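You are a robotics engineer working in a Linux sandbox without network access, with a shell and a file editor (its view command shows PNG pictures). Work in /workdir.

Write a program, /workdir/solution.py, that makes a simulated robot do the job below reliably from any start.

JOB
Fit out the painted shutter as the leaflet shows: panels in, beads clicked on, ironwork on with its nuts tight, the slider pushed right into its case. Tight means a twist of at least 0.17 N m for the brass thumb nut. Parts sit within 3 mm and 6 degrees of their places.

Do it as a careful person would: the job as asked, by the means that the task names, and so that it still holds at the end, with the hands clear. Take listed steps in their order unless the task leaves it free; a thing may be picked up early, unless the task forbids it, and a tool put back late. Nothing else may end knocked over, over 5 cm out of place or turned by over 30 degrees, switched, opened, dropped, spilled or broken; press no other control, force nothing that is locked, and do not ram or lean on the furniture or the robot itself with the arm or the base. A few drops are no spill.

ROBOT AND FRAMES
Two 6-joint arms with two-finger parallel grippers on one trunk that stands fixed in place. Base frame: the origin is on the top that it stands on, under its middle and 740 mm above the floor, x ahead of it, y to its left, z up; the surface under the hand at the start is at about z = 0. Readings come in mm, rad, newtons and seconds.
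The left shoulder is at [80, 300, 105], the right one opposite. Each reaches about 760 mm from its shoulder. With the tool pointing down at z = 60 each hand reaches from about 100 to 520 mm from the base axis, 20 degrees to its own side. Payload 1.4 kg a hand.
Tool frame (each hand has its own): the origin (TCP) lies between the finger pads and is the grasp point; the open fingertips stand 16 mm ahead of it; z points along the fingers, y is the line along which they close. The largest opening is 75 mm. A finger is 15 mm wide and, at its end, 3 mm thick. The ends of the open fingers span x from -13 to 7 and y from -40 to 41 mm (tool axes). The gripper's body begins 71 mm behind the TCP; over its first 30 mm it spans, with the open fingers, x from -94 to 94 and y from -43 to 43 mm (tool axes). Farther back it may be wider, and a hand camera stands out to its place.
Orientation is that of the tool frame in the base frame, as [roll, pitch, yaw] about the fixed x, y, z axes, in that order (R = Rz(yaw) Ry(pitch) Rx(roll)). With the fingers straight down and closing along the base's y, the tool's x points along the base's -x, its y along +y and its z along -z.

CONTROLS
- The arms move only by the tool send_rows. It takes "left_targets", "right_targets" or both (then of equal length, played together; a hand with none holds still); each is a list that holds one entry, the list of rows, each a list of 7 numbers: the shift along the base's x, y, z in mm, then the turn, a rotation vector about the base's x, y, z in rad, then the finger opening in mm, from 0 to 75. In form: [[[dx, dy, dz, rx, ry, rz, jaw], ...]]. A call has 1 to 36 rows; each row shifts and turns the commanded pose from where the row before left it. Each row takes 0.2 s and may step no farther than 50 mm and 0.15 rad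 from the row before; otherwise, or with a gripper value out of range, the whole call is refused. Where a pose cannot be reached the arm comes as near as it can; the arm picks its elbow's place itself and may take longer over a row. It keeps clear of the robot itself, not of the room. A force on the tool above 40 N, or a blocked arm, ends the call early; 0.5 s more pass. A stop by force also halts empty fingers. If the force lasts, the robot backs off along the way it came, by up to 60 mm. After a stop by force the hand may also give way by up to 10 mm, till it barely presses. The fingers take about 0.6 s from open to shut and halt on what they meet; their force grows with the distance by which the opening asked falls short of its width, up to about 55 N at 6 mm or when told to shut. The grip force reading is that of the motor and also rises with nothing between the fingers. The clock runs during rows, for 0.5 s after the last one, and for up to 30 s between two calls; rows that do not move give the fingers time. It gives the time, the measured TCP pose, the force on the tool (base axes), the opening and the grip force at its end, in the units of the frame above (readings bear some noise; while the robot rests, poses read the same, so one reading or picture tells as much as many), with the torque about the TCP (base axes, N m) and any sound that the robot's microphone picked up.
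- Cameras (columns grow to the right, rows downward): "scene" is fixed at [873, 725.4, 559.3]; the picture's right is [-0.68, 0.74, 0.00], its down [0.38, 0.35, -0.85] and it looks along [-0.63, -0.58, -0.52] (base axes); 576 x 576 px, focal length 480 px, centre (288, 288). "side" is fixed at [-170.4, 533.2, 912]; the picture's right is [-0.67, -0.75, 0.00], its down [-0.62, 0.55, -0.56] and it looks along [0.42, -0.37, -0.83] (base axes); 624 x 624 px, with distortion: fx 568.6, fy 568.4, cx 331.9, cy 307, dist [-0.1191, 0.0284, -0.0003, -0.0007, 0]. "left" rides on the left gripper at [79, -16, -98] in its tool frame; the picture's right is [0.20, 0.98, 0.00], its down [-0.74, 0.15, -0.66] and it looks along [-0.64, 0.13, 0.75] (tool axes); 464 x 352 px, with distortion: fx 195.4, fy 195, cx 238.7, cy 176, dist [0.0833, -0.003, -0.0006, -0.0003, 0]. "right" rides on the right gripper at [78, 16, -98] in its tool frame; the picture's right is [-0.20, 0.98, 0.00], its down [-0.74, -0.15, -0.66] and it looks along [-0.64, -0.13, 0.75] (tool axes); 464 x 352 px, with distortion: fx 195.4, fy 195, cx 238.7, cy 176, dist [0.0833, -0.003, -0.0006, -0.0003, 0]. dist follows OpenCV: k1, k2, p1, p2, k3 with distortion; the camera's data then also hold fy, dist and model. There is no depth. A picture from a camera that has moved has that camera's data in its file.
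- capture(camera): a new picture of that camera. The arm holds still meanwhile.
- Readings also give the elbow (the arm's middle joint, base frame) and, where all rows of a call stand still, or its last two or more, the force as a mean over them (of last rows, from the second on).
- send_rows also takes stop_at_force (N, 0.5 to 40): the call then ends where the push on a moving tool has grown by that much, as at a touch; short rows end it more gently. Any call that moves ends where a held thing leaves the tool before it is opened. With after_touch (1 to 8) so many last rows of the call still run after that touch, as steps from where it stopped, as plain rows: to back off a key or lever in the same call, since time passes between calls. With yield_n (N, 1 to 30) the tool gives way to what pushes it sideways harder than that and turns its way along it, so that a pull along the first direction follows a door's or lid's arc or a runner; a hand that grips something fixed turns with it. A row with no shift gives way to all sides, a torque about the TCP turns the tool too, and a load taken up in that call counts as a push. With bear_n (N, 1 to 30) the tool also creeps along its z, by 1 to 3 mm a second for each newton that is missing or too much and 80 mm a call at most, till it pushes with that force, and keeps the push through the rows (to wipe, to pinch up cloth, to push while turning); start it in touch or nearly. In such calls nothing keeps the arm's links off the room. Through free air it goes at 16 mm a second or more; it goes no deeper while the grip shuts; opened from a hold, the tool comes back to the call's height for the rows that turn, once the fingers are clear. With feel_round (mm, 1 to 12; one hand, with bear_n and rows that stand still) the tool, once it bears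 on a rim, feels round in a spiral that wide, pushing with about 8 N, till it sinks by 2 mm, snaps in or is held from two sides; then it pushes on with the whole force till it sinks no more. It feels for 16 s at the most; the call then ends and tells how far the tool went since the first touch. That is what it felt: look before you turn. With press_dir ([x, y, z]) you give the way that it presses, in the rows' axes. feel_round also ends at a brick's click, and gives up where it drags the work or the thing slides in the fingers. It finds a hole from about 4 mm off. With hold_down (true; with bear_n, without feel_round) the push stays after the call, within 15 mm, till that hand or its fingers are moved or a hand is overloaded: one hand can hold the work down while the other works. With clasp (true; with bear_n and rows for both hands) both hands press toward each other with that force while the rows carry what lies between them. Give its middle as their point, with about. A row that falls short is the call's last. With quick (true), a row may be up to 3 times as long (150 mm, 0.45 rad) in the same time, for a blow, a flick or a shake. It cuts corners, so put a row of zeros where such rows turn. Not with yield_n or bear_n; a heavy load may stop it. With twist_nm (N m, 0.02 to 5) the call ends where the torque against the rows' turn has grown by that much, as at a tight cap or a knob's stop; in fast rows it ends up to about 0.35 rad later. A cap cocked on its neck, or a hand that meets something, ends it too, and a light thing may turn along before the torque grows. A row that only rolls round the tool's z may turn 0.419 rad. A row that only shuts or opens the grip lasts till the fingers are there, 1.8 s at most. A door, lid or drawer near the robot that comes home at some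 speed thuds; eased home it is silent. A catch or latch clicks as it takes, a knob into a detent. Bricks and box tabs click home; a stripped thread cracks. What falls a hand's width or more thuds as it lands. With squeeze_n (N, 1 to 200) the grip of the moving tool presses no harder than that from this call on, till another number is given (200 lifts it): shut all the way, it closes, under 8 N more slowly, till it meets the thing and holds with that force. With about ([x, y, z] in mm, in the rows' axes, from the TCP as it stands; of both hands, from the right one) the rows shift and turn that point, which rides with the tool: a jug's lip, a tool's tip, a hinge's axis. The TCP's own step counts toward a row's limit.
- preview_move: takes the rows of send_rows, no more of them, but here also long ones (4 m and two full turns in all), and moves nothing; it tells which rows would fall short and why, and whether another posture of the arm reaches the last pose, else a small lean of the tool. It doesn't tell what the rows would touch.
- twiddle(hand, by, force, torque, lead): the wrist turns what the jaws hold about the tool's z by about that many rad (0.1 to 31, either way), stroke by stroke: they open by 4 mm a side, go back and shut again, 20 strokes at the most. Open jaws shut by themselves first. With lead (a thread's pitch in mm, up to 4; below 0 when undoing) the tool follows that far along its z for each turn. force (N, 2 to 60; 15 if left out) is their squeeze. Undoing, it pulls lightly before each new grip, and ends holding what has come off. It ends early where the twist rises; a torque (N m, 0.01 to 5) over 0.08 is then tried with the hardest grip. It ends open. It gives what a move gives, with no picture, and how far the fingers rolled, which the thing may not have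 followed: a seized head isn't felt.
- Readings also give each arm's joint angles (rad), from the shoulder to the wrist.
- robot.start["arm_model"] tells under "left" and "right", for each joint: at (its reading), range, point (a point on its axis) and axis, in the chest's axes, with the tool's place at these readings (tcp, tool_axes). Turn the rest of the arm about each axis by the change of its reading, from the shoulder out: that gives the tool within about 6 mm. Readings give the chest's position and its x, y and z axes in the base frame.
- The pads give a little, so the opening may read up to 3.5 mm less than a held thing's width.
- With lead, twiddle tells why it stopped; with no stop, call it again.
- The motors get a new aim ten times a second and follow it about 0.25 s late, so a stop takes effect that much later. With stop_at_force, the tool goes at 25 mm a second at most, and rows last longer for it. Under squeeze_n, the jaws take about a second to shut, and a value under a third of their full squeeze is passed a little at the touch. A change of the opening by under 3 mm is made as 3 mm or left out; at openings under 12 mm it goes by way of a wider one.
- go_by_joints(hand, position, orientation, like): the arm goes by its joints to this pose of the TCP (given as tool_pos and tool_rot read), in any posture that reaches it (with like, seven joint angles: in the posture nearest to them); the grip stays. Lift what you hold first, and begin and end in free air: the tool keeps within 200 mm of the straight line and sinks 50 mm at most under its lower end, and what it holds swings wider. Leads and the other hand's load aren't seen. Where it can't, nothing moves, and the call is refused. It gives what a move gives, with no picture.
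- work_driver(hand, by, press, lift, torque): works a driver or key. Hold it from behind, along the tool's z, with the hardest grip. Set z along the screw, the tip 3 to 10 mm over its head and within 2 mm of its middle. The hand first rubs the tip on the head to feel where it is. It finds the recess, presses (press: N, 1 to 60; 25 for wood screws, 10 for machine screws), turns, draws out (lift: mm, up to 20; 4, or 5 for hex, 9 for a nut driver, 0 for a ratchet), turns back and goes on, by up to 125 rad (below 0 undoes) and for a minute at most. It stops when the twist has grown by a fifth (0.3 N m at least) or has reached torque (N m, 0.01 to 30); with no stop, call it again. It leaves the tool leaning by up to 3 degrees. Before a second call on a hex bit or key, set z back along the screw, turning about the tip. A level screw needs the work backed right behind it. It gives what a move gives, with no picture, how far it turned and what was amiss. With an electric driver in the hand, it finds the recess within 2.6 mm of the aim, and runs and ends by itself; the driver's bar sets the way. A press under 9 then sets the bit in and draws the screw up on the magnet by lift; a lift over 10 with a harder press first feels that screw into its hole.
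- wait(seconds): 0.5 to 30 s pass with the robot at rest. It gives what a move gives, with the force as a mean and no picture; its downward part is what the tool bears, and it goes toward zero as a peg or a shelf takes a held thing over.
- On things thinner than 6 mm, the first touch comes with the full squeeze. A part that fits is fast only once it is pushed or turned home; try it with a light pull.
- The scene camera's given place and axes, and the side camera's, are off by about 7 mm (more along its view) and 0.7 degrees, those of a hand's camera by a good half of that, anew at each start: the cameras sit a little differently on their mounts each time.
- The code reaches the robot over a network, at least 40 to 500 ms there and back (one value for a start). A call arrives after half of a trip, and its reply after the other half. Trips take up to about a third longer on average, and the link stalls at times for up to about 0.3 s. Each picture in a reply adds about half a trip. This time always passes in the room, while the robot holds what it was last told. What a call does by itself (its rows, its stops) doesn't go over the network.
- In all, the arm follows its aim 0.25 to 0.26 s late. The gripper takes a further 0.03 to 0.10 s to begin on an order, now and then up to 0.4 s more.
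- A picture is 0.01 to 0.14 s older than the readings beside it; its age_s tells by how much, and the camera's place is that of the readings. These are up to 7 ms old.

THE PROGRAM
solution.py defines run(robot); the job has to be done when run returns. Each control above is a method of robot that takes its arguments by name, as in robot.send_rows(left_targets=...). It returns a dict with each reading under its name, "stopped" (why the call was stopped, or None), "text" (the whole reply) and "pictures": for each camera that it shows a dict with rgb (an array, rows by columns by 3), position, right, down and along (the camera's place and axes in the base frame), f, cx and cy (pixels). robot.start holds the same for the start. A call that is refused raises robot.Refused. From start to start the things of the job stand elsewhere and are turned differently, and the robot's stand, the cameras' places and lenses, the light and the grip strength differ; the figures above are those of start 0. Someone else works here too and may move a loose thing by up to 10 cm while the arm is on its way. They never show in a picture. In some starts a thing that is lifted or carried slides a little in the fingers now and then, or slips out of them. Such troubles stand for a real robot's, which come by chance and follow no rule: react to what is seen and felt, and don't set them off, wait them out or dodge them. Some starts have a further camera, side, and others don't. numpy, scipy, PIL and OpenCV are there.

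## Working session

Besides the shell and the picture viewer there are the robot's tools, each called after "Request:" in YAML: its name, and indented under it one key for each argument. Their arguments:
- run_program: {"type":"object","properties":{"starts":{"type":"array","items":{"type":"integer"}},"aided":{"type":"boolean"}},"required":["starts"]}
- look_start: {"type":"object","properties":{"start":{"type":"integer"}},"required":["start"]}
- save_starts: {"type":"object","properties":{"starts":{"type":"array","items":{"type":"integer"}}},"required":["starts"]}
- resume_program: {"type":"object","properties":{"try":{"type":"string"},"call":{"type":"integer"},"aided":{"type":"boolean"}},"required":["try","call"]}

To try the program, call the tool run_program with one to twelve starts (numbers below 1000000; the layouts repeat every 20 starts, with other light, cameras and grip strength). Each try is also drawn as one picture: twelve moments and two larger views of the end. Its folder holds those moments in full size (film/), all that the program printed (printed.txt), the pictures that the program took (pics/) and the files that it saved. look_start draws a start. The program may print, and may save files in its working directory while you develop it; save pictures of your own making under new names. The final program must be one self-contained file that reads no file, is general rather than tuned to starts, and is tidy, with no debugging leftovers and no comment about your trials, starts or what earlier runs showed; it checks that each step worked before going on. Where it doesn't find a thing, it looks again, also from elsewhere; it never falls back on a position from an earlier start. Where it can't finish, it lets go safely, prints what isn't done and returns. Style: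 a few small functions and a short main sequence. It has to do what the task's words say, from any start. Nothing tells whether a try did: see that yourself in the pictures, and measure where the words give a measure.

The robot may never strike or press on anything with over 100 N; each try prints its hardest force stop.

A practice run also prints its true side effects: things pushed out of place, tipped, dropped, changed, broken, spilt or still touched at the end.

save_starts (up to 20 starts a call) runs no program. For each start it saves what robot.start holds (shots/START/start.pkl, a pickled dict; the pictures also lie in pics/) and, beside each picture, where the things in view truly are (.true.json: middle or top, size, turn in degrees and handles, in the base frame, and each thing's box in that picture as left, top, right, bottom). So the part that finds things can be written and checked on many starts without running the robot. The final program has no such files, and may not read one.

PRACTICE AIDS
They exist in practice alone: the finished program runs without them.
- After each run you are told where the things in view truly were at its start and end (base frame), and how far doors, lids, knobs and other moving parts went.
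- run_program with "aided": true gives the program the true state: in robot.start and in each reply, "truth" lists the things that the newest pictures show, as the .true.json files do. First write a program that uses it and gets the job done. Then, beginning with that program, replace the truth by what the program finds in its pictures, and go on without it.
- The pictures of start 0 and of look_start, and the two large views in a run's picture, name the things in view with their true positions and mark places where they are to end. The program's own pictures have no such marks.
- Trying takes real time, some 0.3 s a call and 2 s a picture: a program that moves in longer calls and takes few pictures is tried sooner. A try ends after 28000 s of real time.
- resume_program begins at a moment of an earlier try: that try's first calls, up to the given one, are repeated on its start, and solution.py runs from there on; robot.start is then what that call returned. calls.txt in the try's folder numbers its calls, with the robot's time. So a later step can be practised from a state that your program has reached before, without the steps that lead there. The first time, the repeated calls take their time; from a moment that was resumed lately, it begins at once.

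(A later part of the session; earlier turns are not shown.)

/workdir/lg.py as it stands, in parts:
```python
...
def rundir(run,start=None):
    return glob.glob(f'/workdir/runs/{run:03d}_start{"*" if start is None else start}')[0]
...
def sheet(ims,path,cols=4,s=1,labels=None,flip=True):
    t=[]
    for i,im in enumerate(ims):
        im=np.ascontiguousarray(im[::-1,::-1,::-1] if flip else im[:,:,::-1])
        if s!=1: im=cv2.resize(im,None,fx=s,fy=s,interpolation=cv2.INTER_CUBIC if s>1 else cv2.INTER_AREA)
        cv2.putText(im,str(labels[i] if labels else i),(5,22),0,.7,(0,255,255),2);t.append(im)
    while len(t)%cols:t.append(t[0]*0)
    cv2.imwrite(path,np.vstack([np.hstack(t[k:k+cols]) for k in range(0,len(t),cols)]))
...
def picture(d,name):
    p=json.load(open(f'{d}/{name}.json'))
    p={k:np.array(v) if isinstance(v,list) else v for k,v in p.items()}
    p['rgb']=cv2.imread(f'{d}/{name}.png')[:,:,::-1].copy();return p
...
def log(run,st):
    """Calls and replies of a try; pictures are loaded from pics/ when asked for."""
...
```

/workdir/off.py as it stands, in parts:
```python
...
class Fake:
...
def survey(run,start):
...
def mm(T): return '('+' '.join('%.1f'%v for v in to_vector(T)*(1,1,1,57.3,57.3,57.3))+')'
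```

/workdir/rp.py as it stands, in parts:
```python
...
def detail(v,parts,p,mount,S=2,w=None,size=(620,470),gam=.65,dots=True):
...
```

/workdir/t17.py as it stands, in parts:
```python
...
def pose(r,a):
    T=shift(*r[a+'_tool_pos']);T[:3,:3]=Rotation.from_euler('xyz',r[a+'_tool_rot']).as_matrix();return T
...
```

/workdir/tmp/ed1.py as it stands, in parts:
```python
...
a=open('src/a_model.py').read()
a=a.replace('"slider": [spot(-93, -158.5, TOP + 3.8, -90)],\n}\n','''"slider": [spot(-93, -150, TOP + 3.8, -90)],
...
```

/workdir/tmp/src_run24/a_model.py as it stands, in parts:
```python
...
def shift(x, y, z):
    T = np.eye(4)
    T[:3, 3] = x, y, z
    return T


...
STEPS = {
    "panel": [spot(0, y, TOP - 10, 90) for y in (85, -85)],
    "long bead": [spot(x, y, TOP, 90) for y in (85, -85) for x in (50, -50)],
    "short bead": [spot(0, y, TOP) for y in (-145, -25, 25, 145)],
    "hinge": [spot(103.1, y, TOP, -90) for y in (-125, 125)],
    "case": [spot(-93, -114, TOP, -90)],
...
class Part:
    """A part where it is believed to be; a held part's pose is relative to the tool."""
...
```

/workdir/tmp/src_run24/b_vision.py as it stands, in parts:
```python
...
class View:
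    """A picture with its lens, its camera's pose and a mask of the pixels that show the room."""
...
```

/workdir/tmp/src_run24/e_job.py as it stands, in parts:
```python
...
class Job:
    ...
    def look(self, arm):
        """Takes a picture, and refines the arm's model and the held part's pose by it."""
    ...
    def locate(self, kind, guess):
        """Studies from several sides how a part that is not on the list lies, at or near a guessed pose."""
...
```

View /workdir/v/a.png

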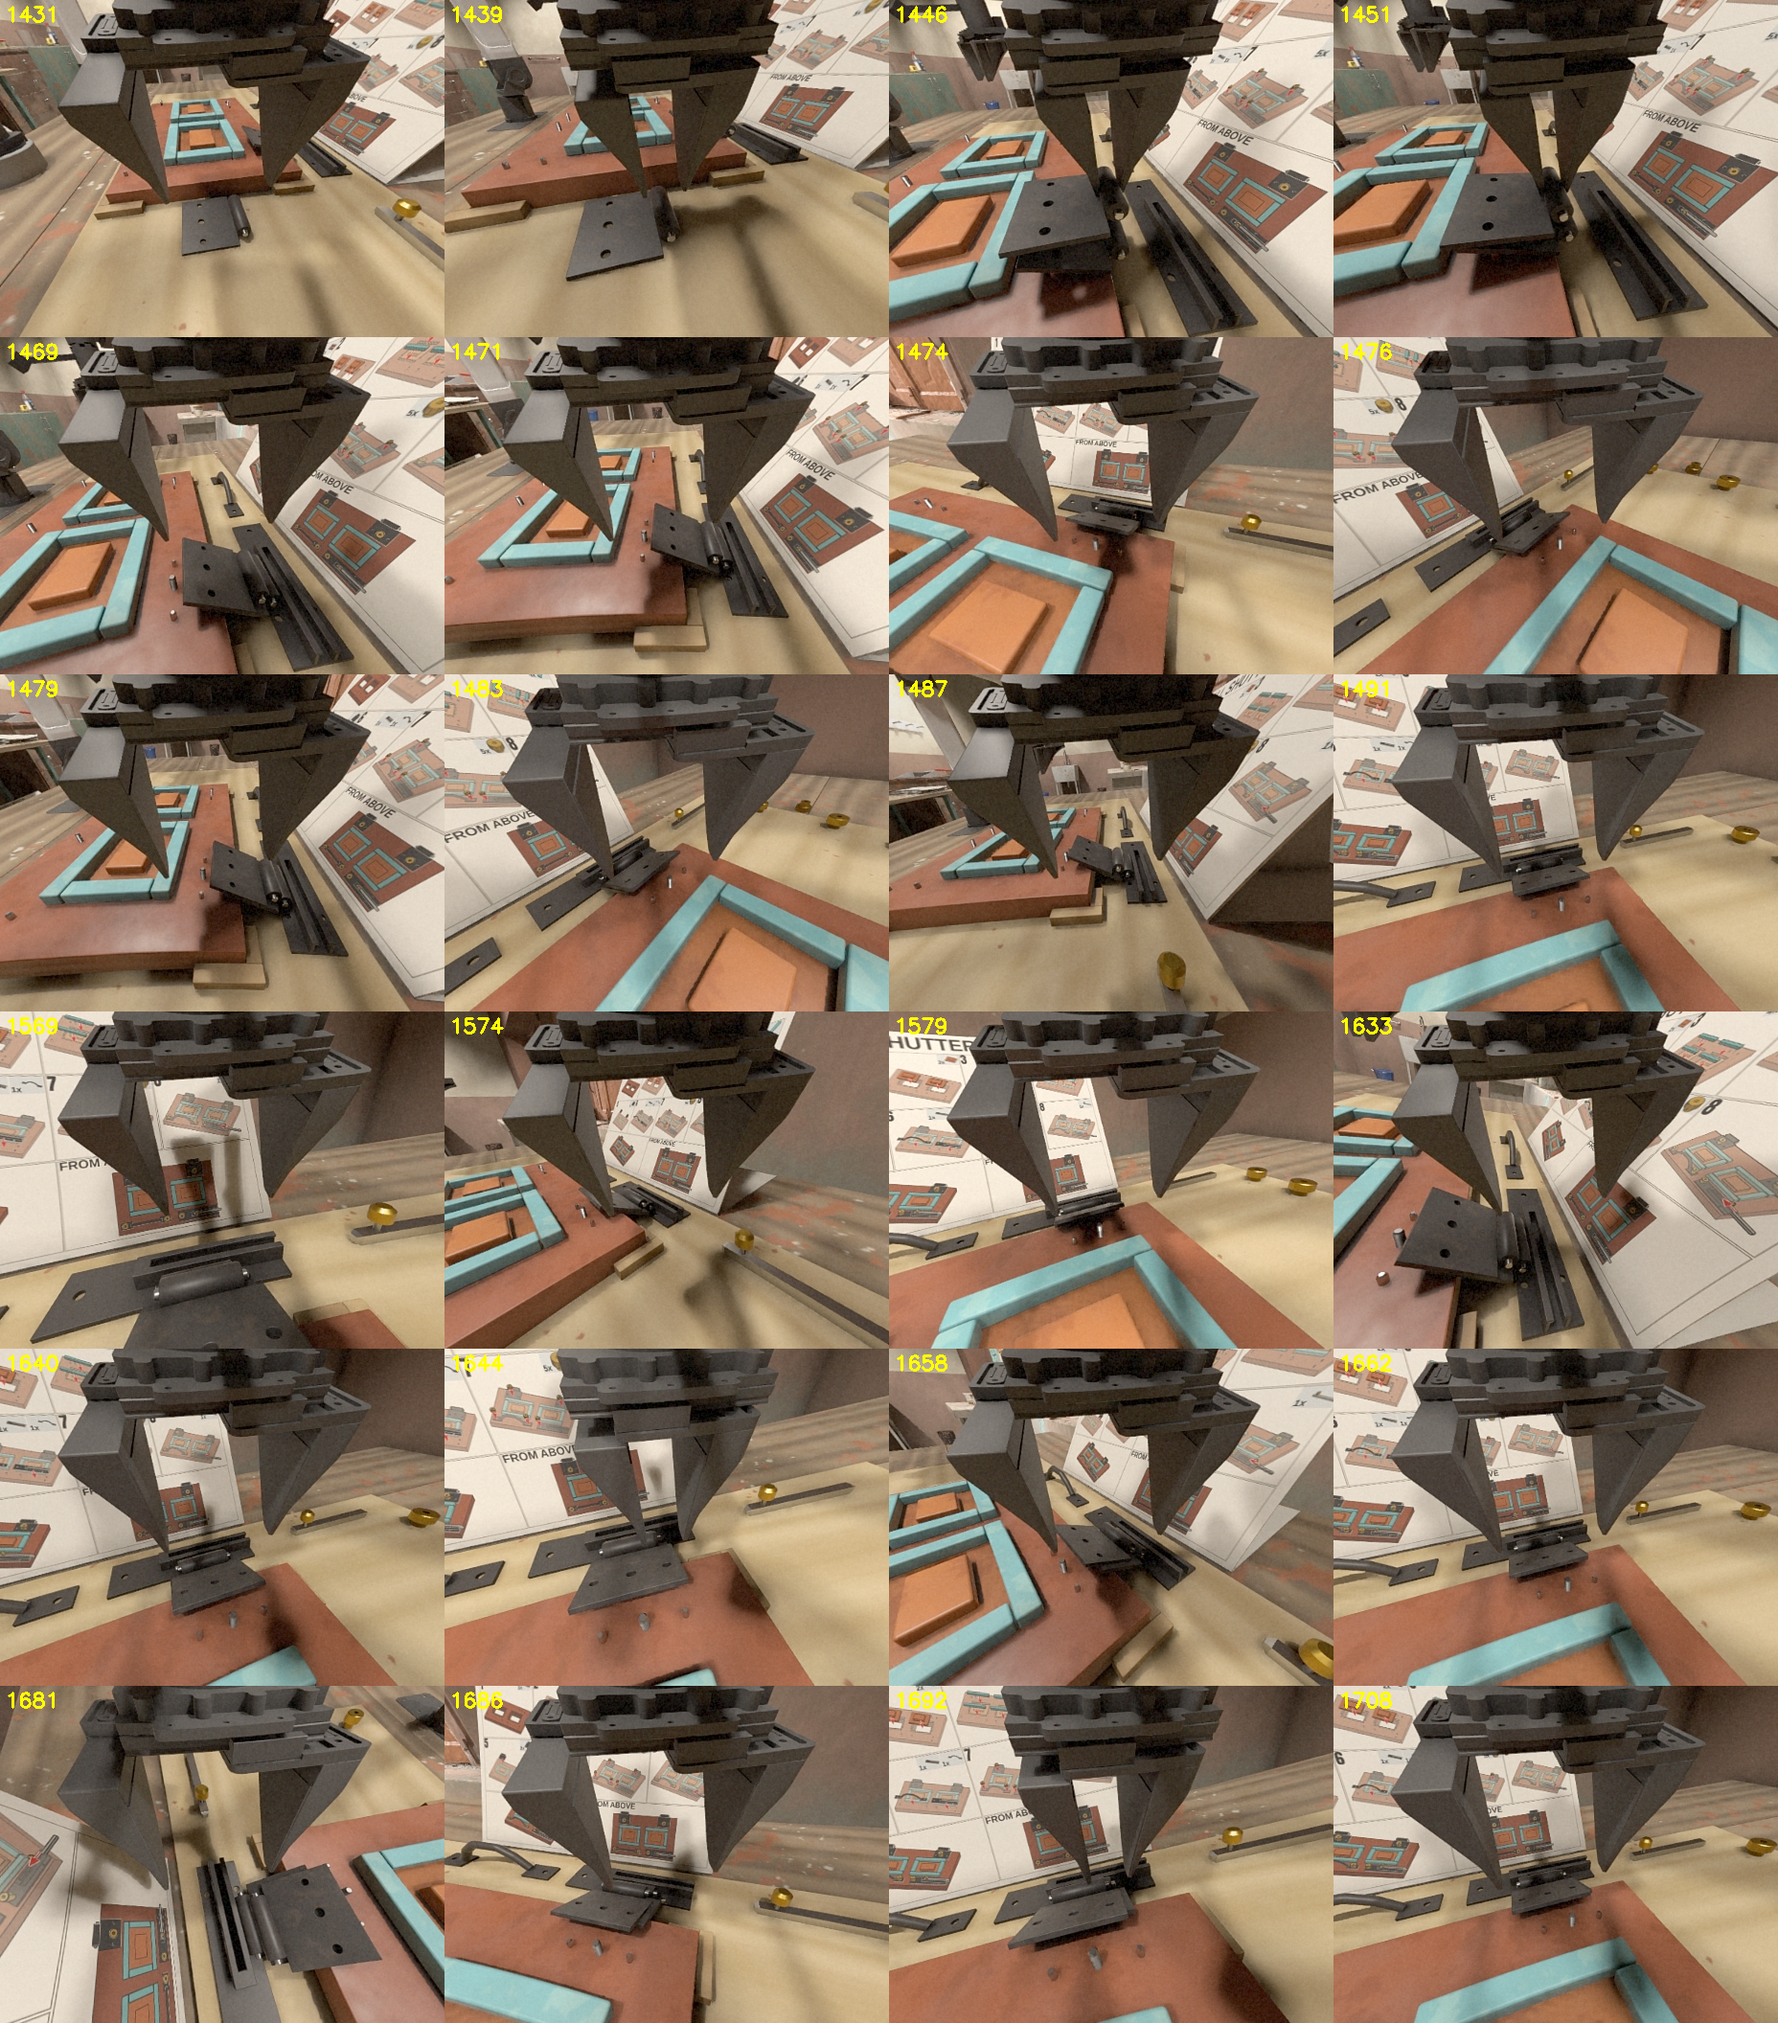

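```bash
cd /workdir && python - <<'E'
import lg,glob,cv2
d='runs/024_start119/pics/'
ns=[1324,1333,1335,1349,1352,1355,1367,1371,1381,1384,1387,1389,1391,1398,1400,1405,1418,1421,1433,1435]
ims=[(255*(cv2.imread(glob.glob(d+'%d_*.png'%n)[0])[:,:,::-1]/255)**.65).astype('uint8') for n in ns]
lg.sheet(ims,'v/a.png',cols=4,labels=ns)
E
sed -n '1330,1432p' runs/024_start119/calls.txt | grep -v preview | awk '{printf "%s %s %s; ",$1,$2,substr($4,1,4)}'
```

```text
1330 1337.7 send; 1331 1338.7 send; 1332 1338.7 capt; 1333 1342.0 send; 1334 1342.1 capt; 1335 1354.6 send; 1336 1354.7 capt; 1337 1357.1 send; 1338 1357.2 capt; 1339 1358.6 send; 1340 1360.0 send; 1341 1361.0 send; 1342 1361.9 send; 1343 1362.9 send; 1344 1365.5 send; 1345 1365.6 capt; 1346 1367.1 send; 1347 1367.1 capt; 1348 1368.6 send; 1349 1369.6 send; 1350 1370.5 send; 1351 1371.5 send; 1352 1371.6 capt; 1353 1373.2 send; 1354 1374.2 send; 1355 1375.2 send; 1356 1376.2 send; 1357 1376.9 send; 1358 1378.3 send; 1359 1380.1 send; 1360 1396.8 send; 1361 1398.2 send; 1362 1400.0 send; 1363 1401.0 send; 1364 1401.9 send; 1365 1402.0 capt; 1366 1404.0 send; 1367 1407.0 send; 1368 1407.0 capt; 1369 1408.6 send; 1370 1409.6 send; 1371 1410.8 send; 1372 1411.8 send; 1373 1412.8 send; 1374 1413.8 send; 1375 1414.9 send; 1376 1415.9 send; 1377 1416.0 capt; 1378 1419.2 send; 1379 1419.3 capt; 1380 1422.6 send; 1381 1422.6 capt; 1382 1434.4 send; 1383 1434.5 capt; 1384 1437.0 send; 1385 1437.0 capt; 1386 1438.3 send; 1387 1439.8 send; 1388 1440.8 send; 1389 1441.7 send; 1390 1442.7 send; 1391 1445.3 send; 1392 1445.5 capt; 1393 1446.9 send; 1394 1447.8 send; 1395 1447.9 capt; 1396 1449.3 send; 1397 1449.3 capt; 1398 1451.0 send; 1399 1452.0 send; 1400 1452.9 send; 1401 1453.9 send; 1402 1454.7 send; 1403 1456.1 send; 1404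 1457.8 send; 1405 1474.6 send; 1406 1475.6 send; 1407 1477.4 send; 1408 1479.1 send; 1409 1480.1 send; 1410 1481.1 send; 1411 1482.1 send; 1412 1483.1 send; 1413 1484.1 send; 1414 1485.2 send; 1415 1485.3 capt; 1416 1486.8 send; 1417 1486.9 capt; 1418 1490.0 send; 1419 1490.0 capt; 1420 1493.2 send; 1421 1493.2 capt; 1422 1494.6 send; 1423 1499.6 send; 1424 1499.7 capt; 1425 1502.8 send; 1426 1502.8 capt; 1427 1506.0 send; 1428 1506.0 capt; 1429 1526.0 send; 1430 1531.5 send; 1431 1532.4 send; 1432 1532.5 capt; 
```

View /workdir/v/a.png

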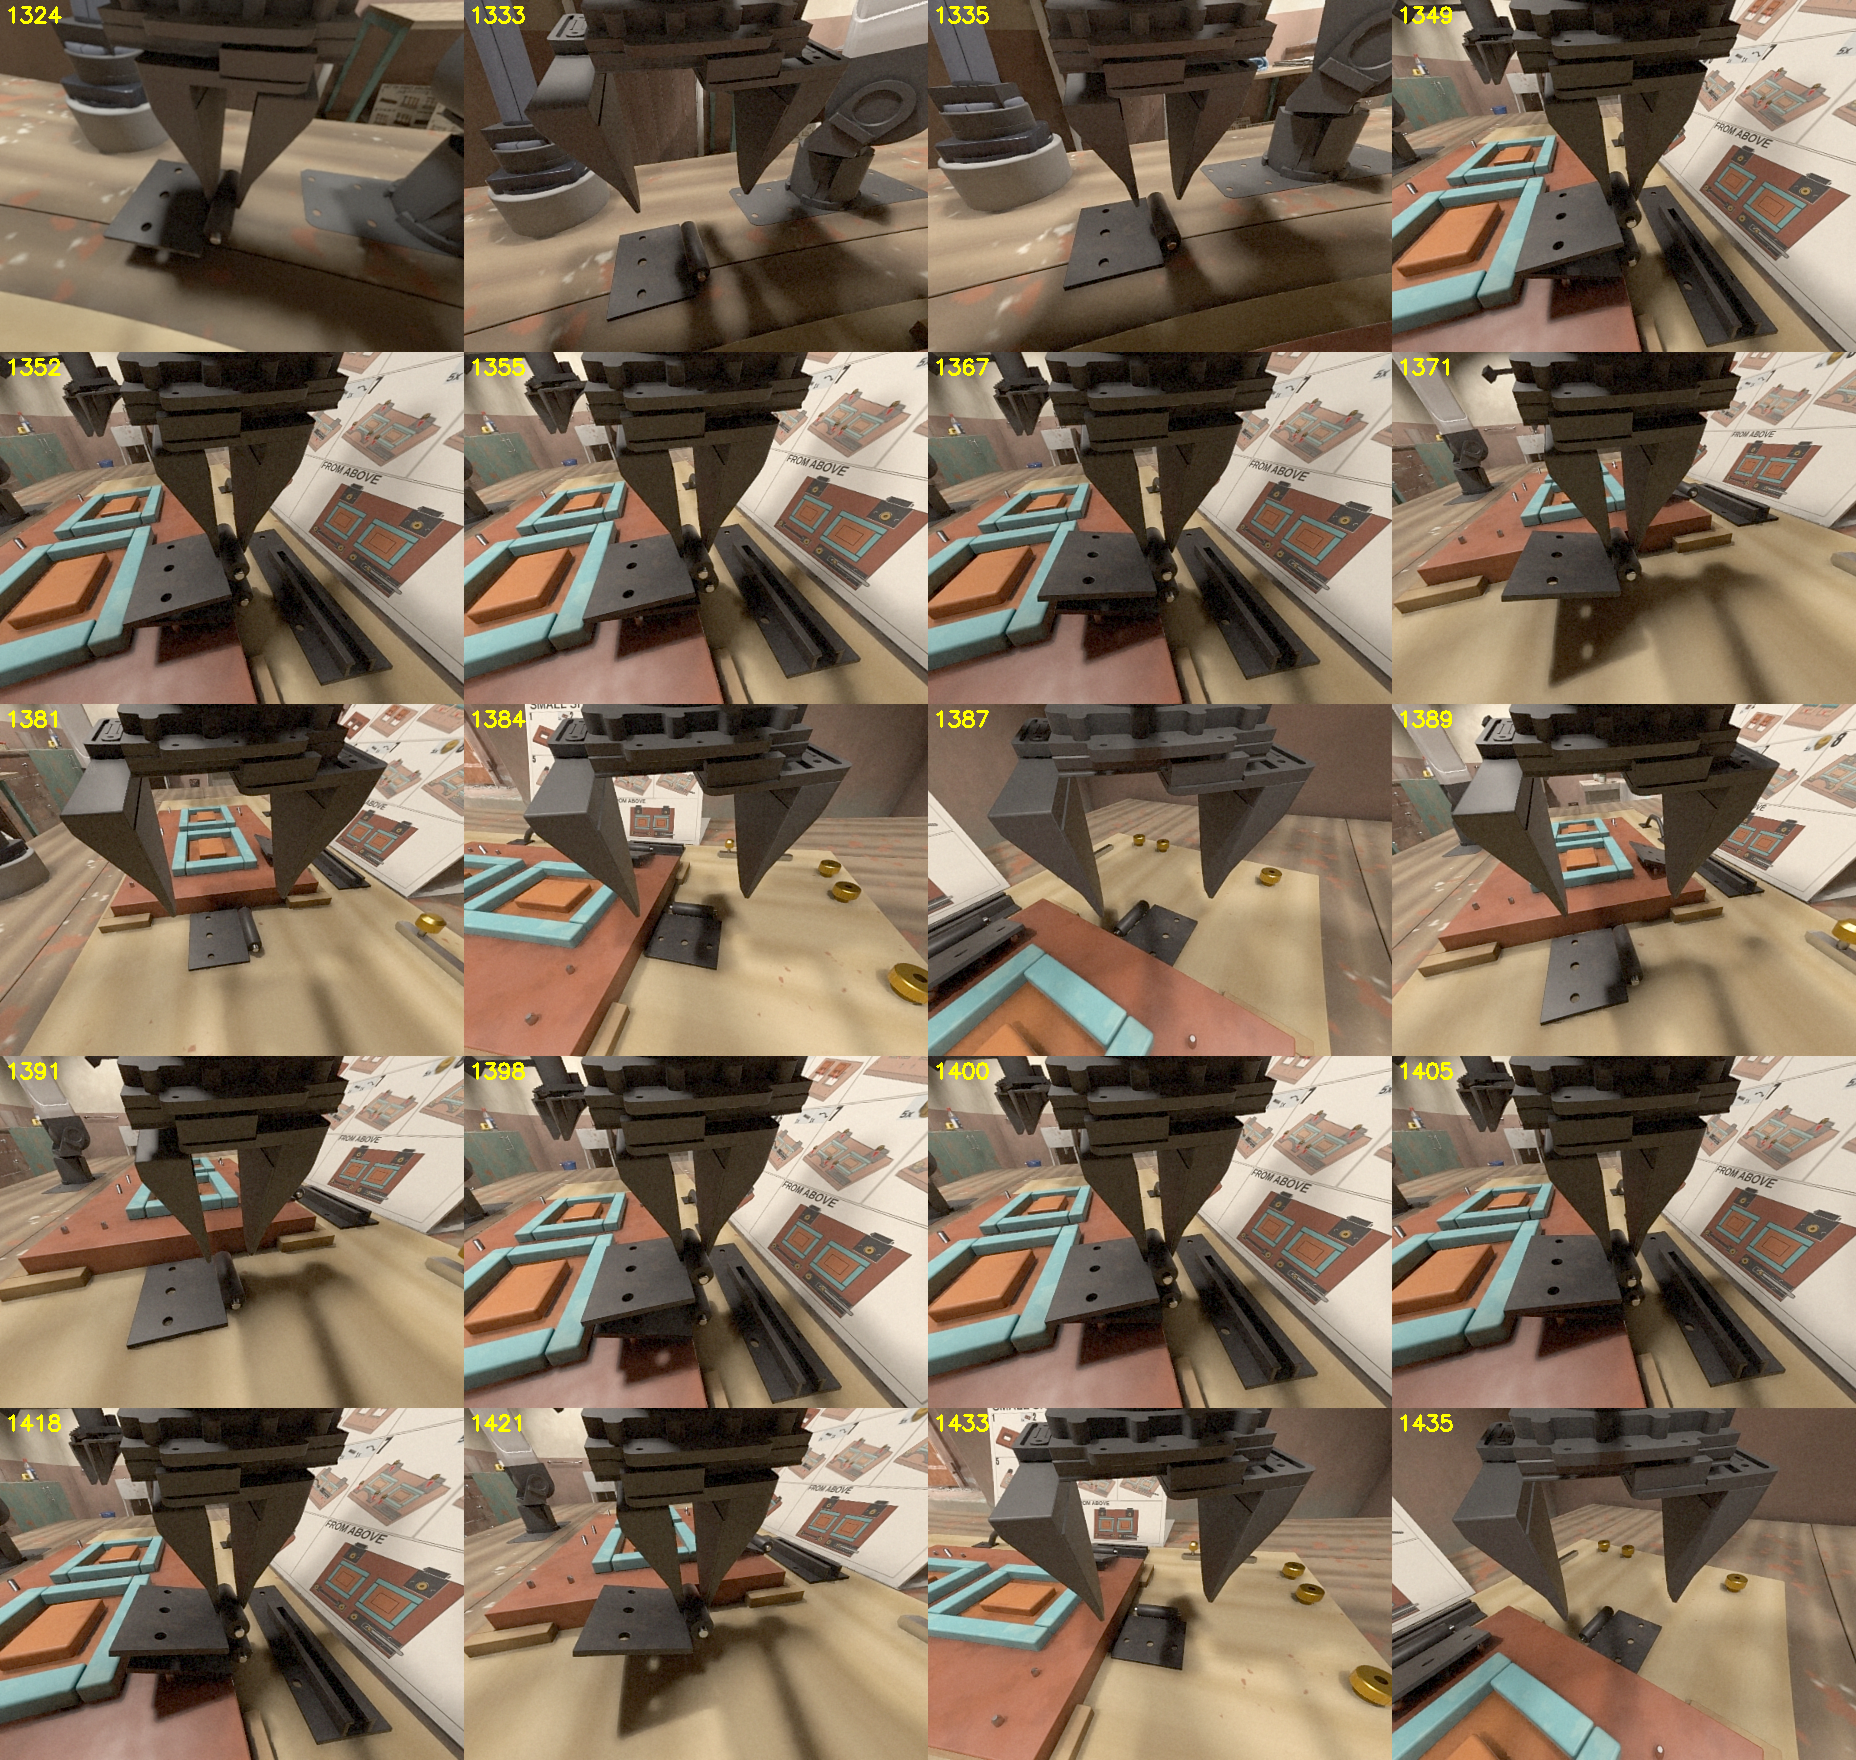

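```bash
cd /workdir && python - <<'E'
import lg,glob,cv2
d='runs/024_start119/pics/'
ns=[1160,1162,1177,1179,1181,1190,1194,1197,1199,1210,1215,1217,1219,1230,1233,1235,1237,1254,1256,1270,1272,1274,1282,1287]
ims=[(255*(cv2.imread(glob.glob(d+'%d_*.png'%n)[0])[:,:,::-1]/255)**.65).astype('uint8') for n in ns]
lg.sheet(ims,'v/a.png',cols=4,labels=ns)
E
```

```text
(no output)
```

View /workdir/v/a.png

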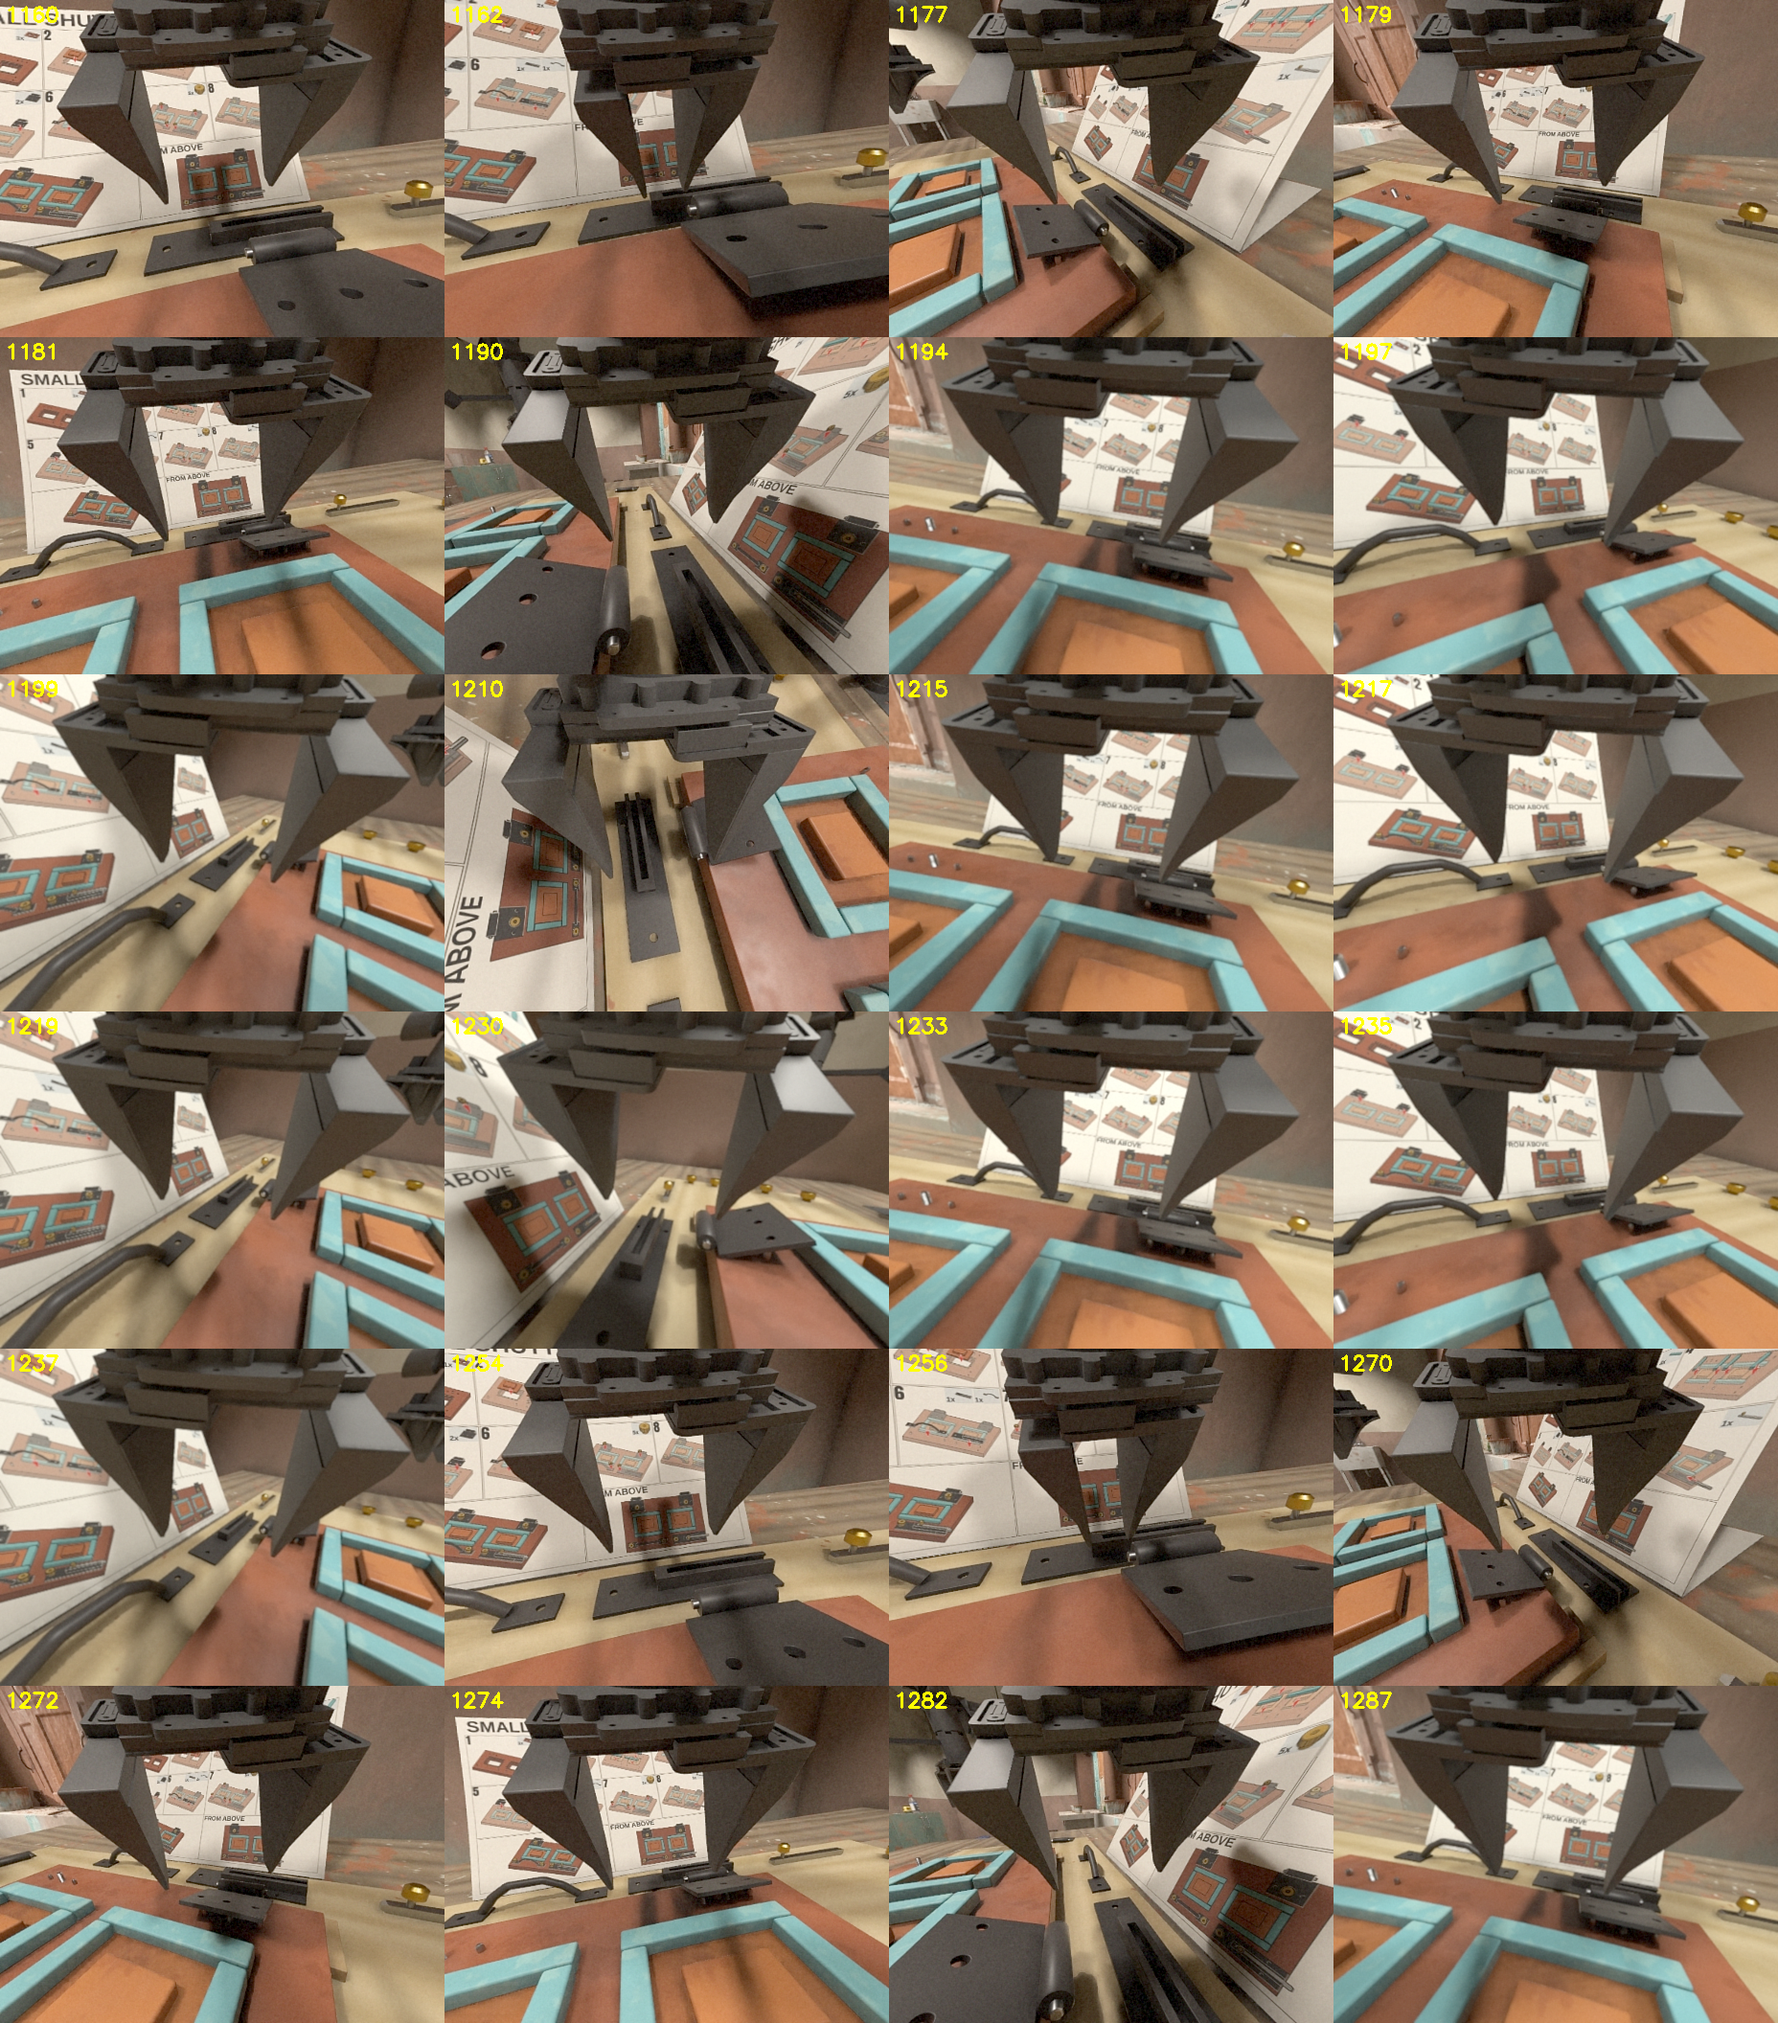

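```bash
cd /workdir && cat > fr.py <<'E'
"""Offline job from the pictures of a try without a log."""
from off import *
import off,os,glob
off.note_part=off.note_held=lambda *a:None
class Film:
    def __init__(s,run,st):
        s.d=lg.rundir(run,st);s.n=0
        s.names=sorted((f[:-4] for f in os.listdir(s.d+'/pics') if f.endswith('.png')),key=lambda f:int(f.split('_')[0]))
        pics={f[4:]:lg.picture(s.d,'pics/'+f) for f in s.names if f.startswith('000')}
        s.start=dict(pictures=pics)
        for a,sg in (('left',-1),('right',1)):
            M=shift(79 if sg<0 else 78,16*sg,-98);M[:3,:3]=Rotation.from_matrix(np.array([[-.2*sg,.98,0],[-.74,-.15*sg,-.66],[-.64,-.13*sg,.75]]).T).as_matrix()
            T=View(pics[a]).pose@inv(M)
            s.start.update({a+'_tool_pos':T[:3,3],a+'_tool_rot':Rotation.from_matrix(T[:3,:3]).as_euler('xyz'),a+'_gripper_width':75.})
        s.queue=[f for f in s.names if not f.startswith('000')]
    def capture(s,camera):
        f=s.queue.pop(0);assert f.endswith(camera),f
        return {'pictures':{camera:lg.picture(s.d,'pics/'+f)}}
    def next(s,*ns): s.queue=[f for n in ns for f in s.names if int(f.split('_')[0])==n]
def begin(run,st):
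    R=Film(run,st);job=Job(R);job.travel=lambda *a:None;job.survey();return R,job
def looks(R,job,*ns):
    R.next(*ns);return [job.look(job.arms[f.endswith('right')]) for f in list(R.queue)]
def done(job,kinds):
    job.parts=[p for p in job.parts if p.kind not in kinds]
    for k in kinds:
        for pl in STEPS[k]: job.parts.append(Part(k,pl,1));job.parts[-1].fitted=True
E
cat > t56.py <<'E'
from fr import *
R,job=begin(24,119)
for p in job.parts:
    if p.kind in('hinge','case','handle','slider'):print(p.kind,'%.2f'%p.score,mm(p.pose))
done(job,('panel','long bead','short bead'))
S={}
for ns in ((1177,1179,1181),(1194,1197,1199),(1270,1272,1274),(1471,1474,1476),(1574,1576,1579)):
    S[ns]=looks(R,job,*ns)
job.travel=None;job.robot=None
for a in job.arms:a.robot=None
pickle.dump(dict(parts=[(p.kind,p.pose,p.score,p.fitted) for p in job.parts],stand=[a.stand for a in job.arms],S={k:[vars(v) for v in vs] for k,vs in S.items()}),open('tmp/h119.pkl','wb'))
E
time python t56.py; ls runs/024_start119/pics | grep png | sort -n | awk -F_ '$1>560 && $1<1160' | tr '\n' ' ' | sed 's/\.png//g; s/_left/L/g; s/_right/R/g'
```

```text
0.76 0.76 0.73 0.76 0.76 0.64 0.61 [11.3 -8.7  1.3] [-0.3 -0.8 -0.2  0.1  1.4  2.   0.  -2. ] [101.3 110.  111.6]
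0.79 0.82 0.86 0.75 0.78 0.79 0.75 [ 1.1 -9.6  0.3] [-0.  -0.8  0.1  0.1  0.9 -0.5 -0.1 -0.9] [117.6 113.2 115.4]
case 0.88 (185.2 -104.1 9.0 0.0 -0.0 -89.9)
slider 0.90 (185.1 -316.7 9.0 -0.0 -0.0 -89.9)
handle 0.80 (185.4 105.0 8.9 0.1 -0.0 90.0)
hinge 0.83 (150.1 267.2 8.8 0.1 0.1 112.4)
hinge 0.75 (144.9 421.6 8.9 0.1 0.0 168.1)
678R 680R 690R 700R 702R 704R 706R 708R 721R 723R 726R 740R 744L 746L 752L 754L 756L 771L 774L 776L 783L 785L 790L 804L 807L 809L 816L 820L 825L 838L 898L 900L 913L 925R 927R 936R 938R 941R 955R 957R 960R 962R 966R 968R 970R 974L 977L 979L 981L 1050L 1054L 1056L 1058L 
real	1m7.676s
user	1m12.341s
sys	0m0.749s
```

```bash
cd /workdir && cat > t57.py <<'E'
from fr import *
from rp import detail
def load(path):
    D=pickle.load(open(path,'rb'));job=Job(Fake(pickle.load(open('shots/15/start.pkl','rb'))));job.robot.n=0
    for a,s in zip(job.arms,D['stand']):a.stand=s
    for k,pose,sc,f in D['parts']:
        p=Part(k,pose,sc);p.fitted=f;job.parts.append(p)
    def view(d): v=View.__new__(View);vars(v).update(d);return v
    return job,{k:[view(d) for d in vs] for k,vs in D['S'].items()}
if __name__=='__main__':
    job,S=load('tmp/h119.pkl');base=[p for p in job.parts if p.kind!='hinge'];ims=[]
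    for ns,views in S.items():
        job.parts=list(base);job.look_around=lambda p:views;t=time.time()
        job.locate('hinge',STEPS['hinge'][0]);print('%.0f s'%(time.time()-t))
        ims+=[detail(v,base,job.parts[-1],None,w=200,size=(500,380)) for v in views]
    lg.sheet(ims,'v/a.png',cols=3)
E
python t57.py
```

```text
  locate 0.49 0 hinge 3 0.26 0.17 0.12 0.23 0.28 0.13 0.20 0.18 0.09 0.18 0.00 0.30 0.22 0.22 0.31 0.27 0.26 0.32 0.13 0.24 0.17 0.24 (104.0 -123.6 9.0 -0.0 0.0 -95.6)
26 s
  locate 0.36 0 hinge 3 0.20 0.07 0.07 0.13 0.15 0.39 0.24 0.10 0.08 0.06 0.25 0.28 0.24 0.30 0.29 0.28 0.16 0.30 0.23 0.18 0.20 0.12 (169.3 -59.0 12.9 -12.2 2.5 -9.7)
24 s
  locate 0.53 0 hinge 3 0.26 0.15 0.14 0.21 0.28 0.20 0.21 0.22 0.11 0.14 0.00 0.33 0.24 0.00 0.00 0.29 0.21 0.12 0.01 0.00 0.05 0.31 (104.6 -121.8 9.3 0.4 -0.1 -94.2)
27 s
  locate 0.46 0 hinge 3 0.31 0.31 0.27 0.38 0.13 0.32 0.31 0.23 0.35 0.24 0.16 0.45 0.31 0.46 0.41 0.46 0.43 0.34 0.42 0.46 0.27 0.37 (131.6 -122.1 42.1 -112.8 -110.2 28.9)
22 s
  locate 0.38 0 hinge 3 0.31 0.20 0.29 0.32 0.31 0.31 0.24 0.19 0.18 0.24 0.23 0.37 0.20 0.06 0.15 0.37 0.25 0.38 0.00 0.00 0.33 0.23 (123.2 -120.4 39.4 32.0 22.1 91.7)
21 s
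```

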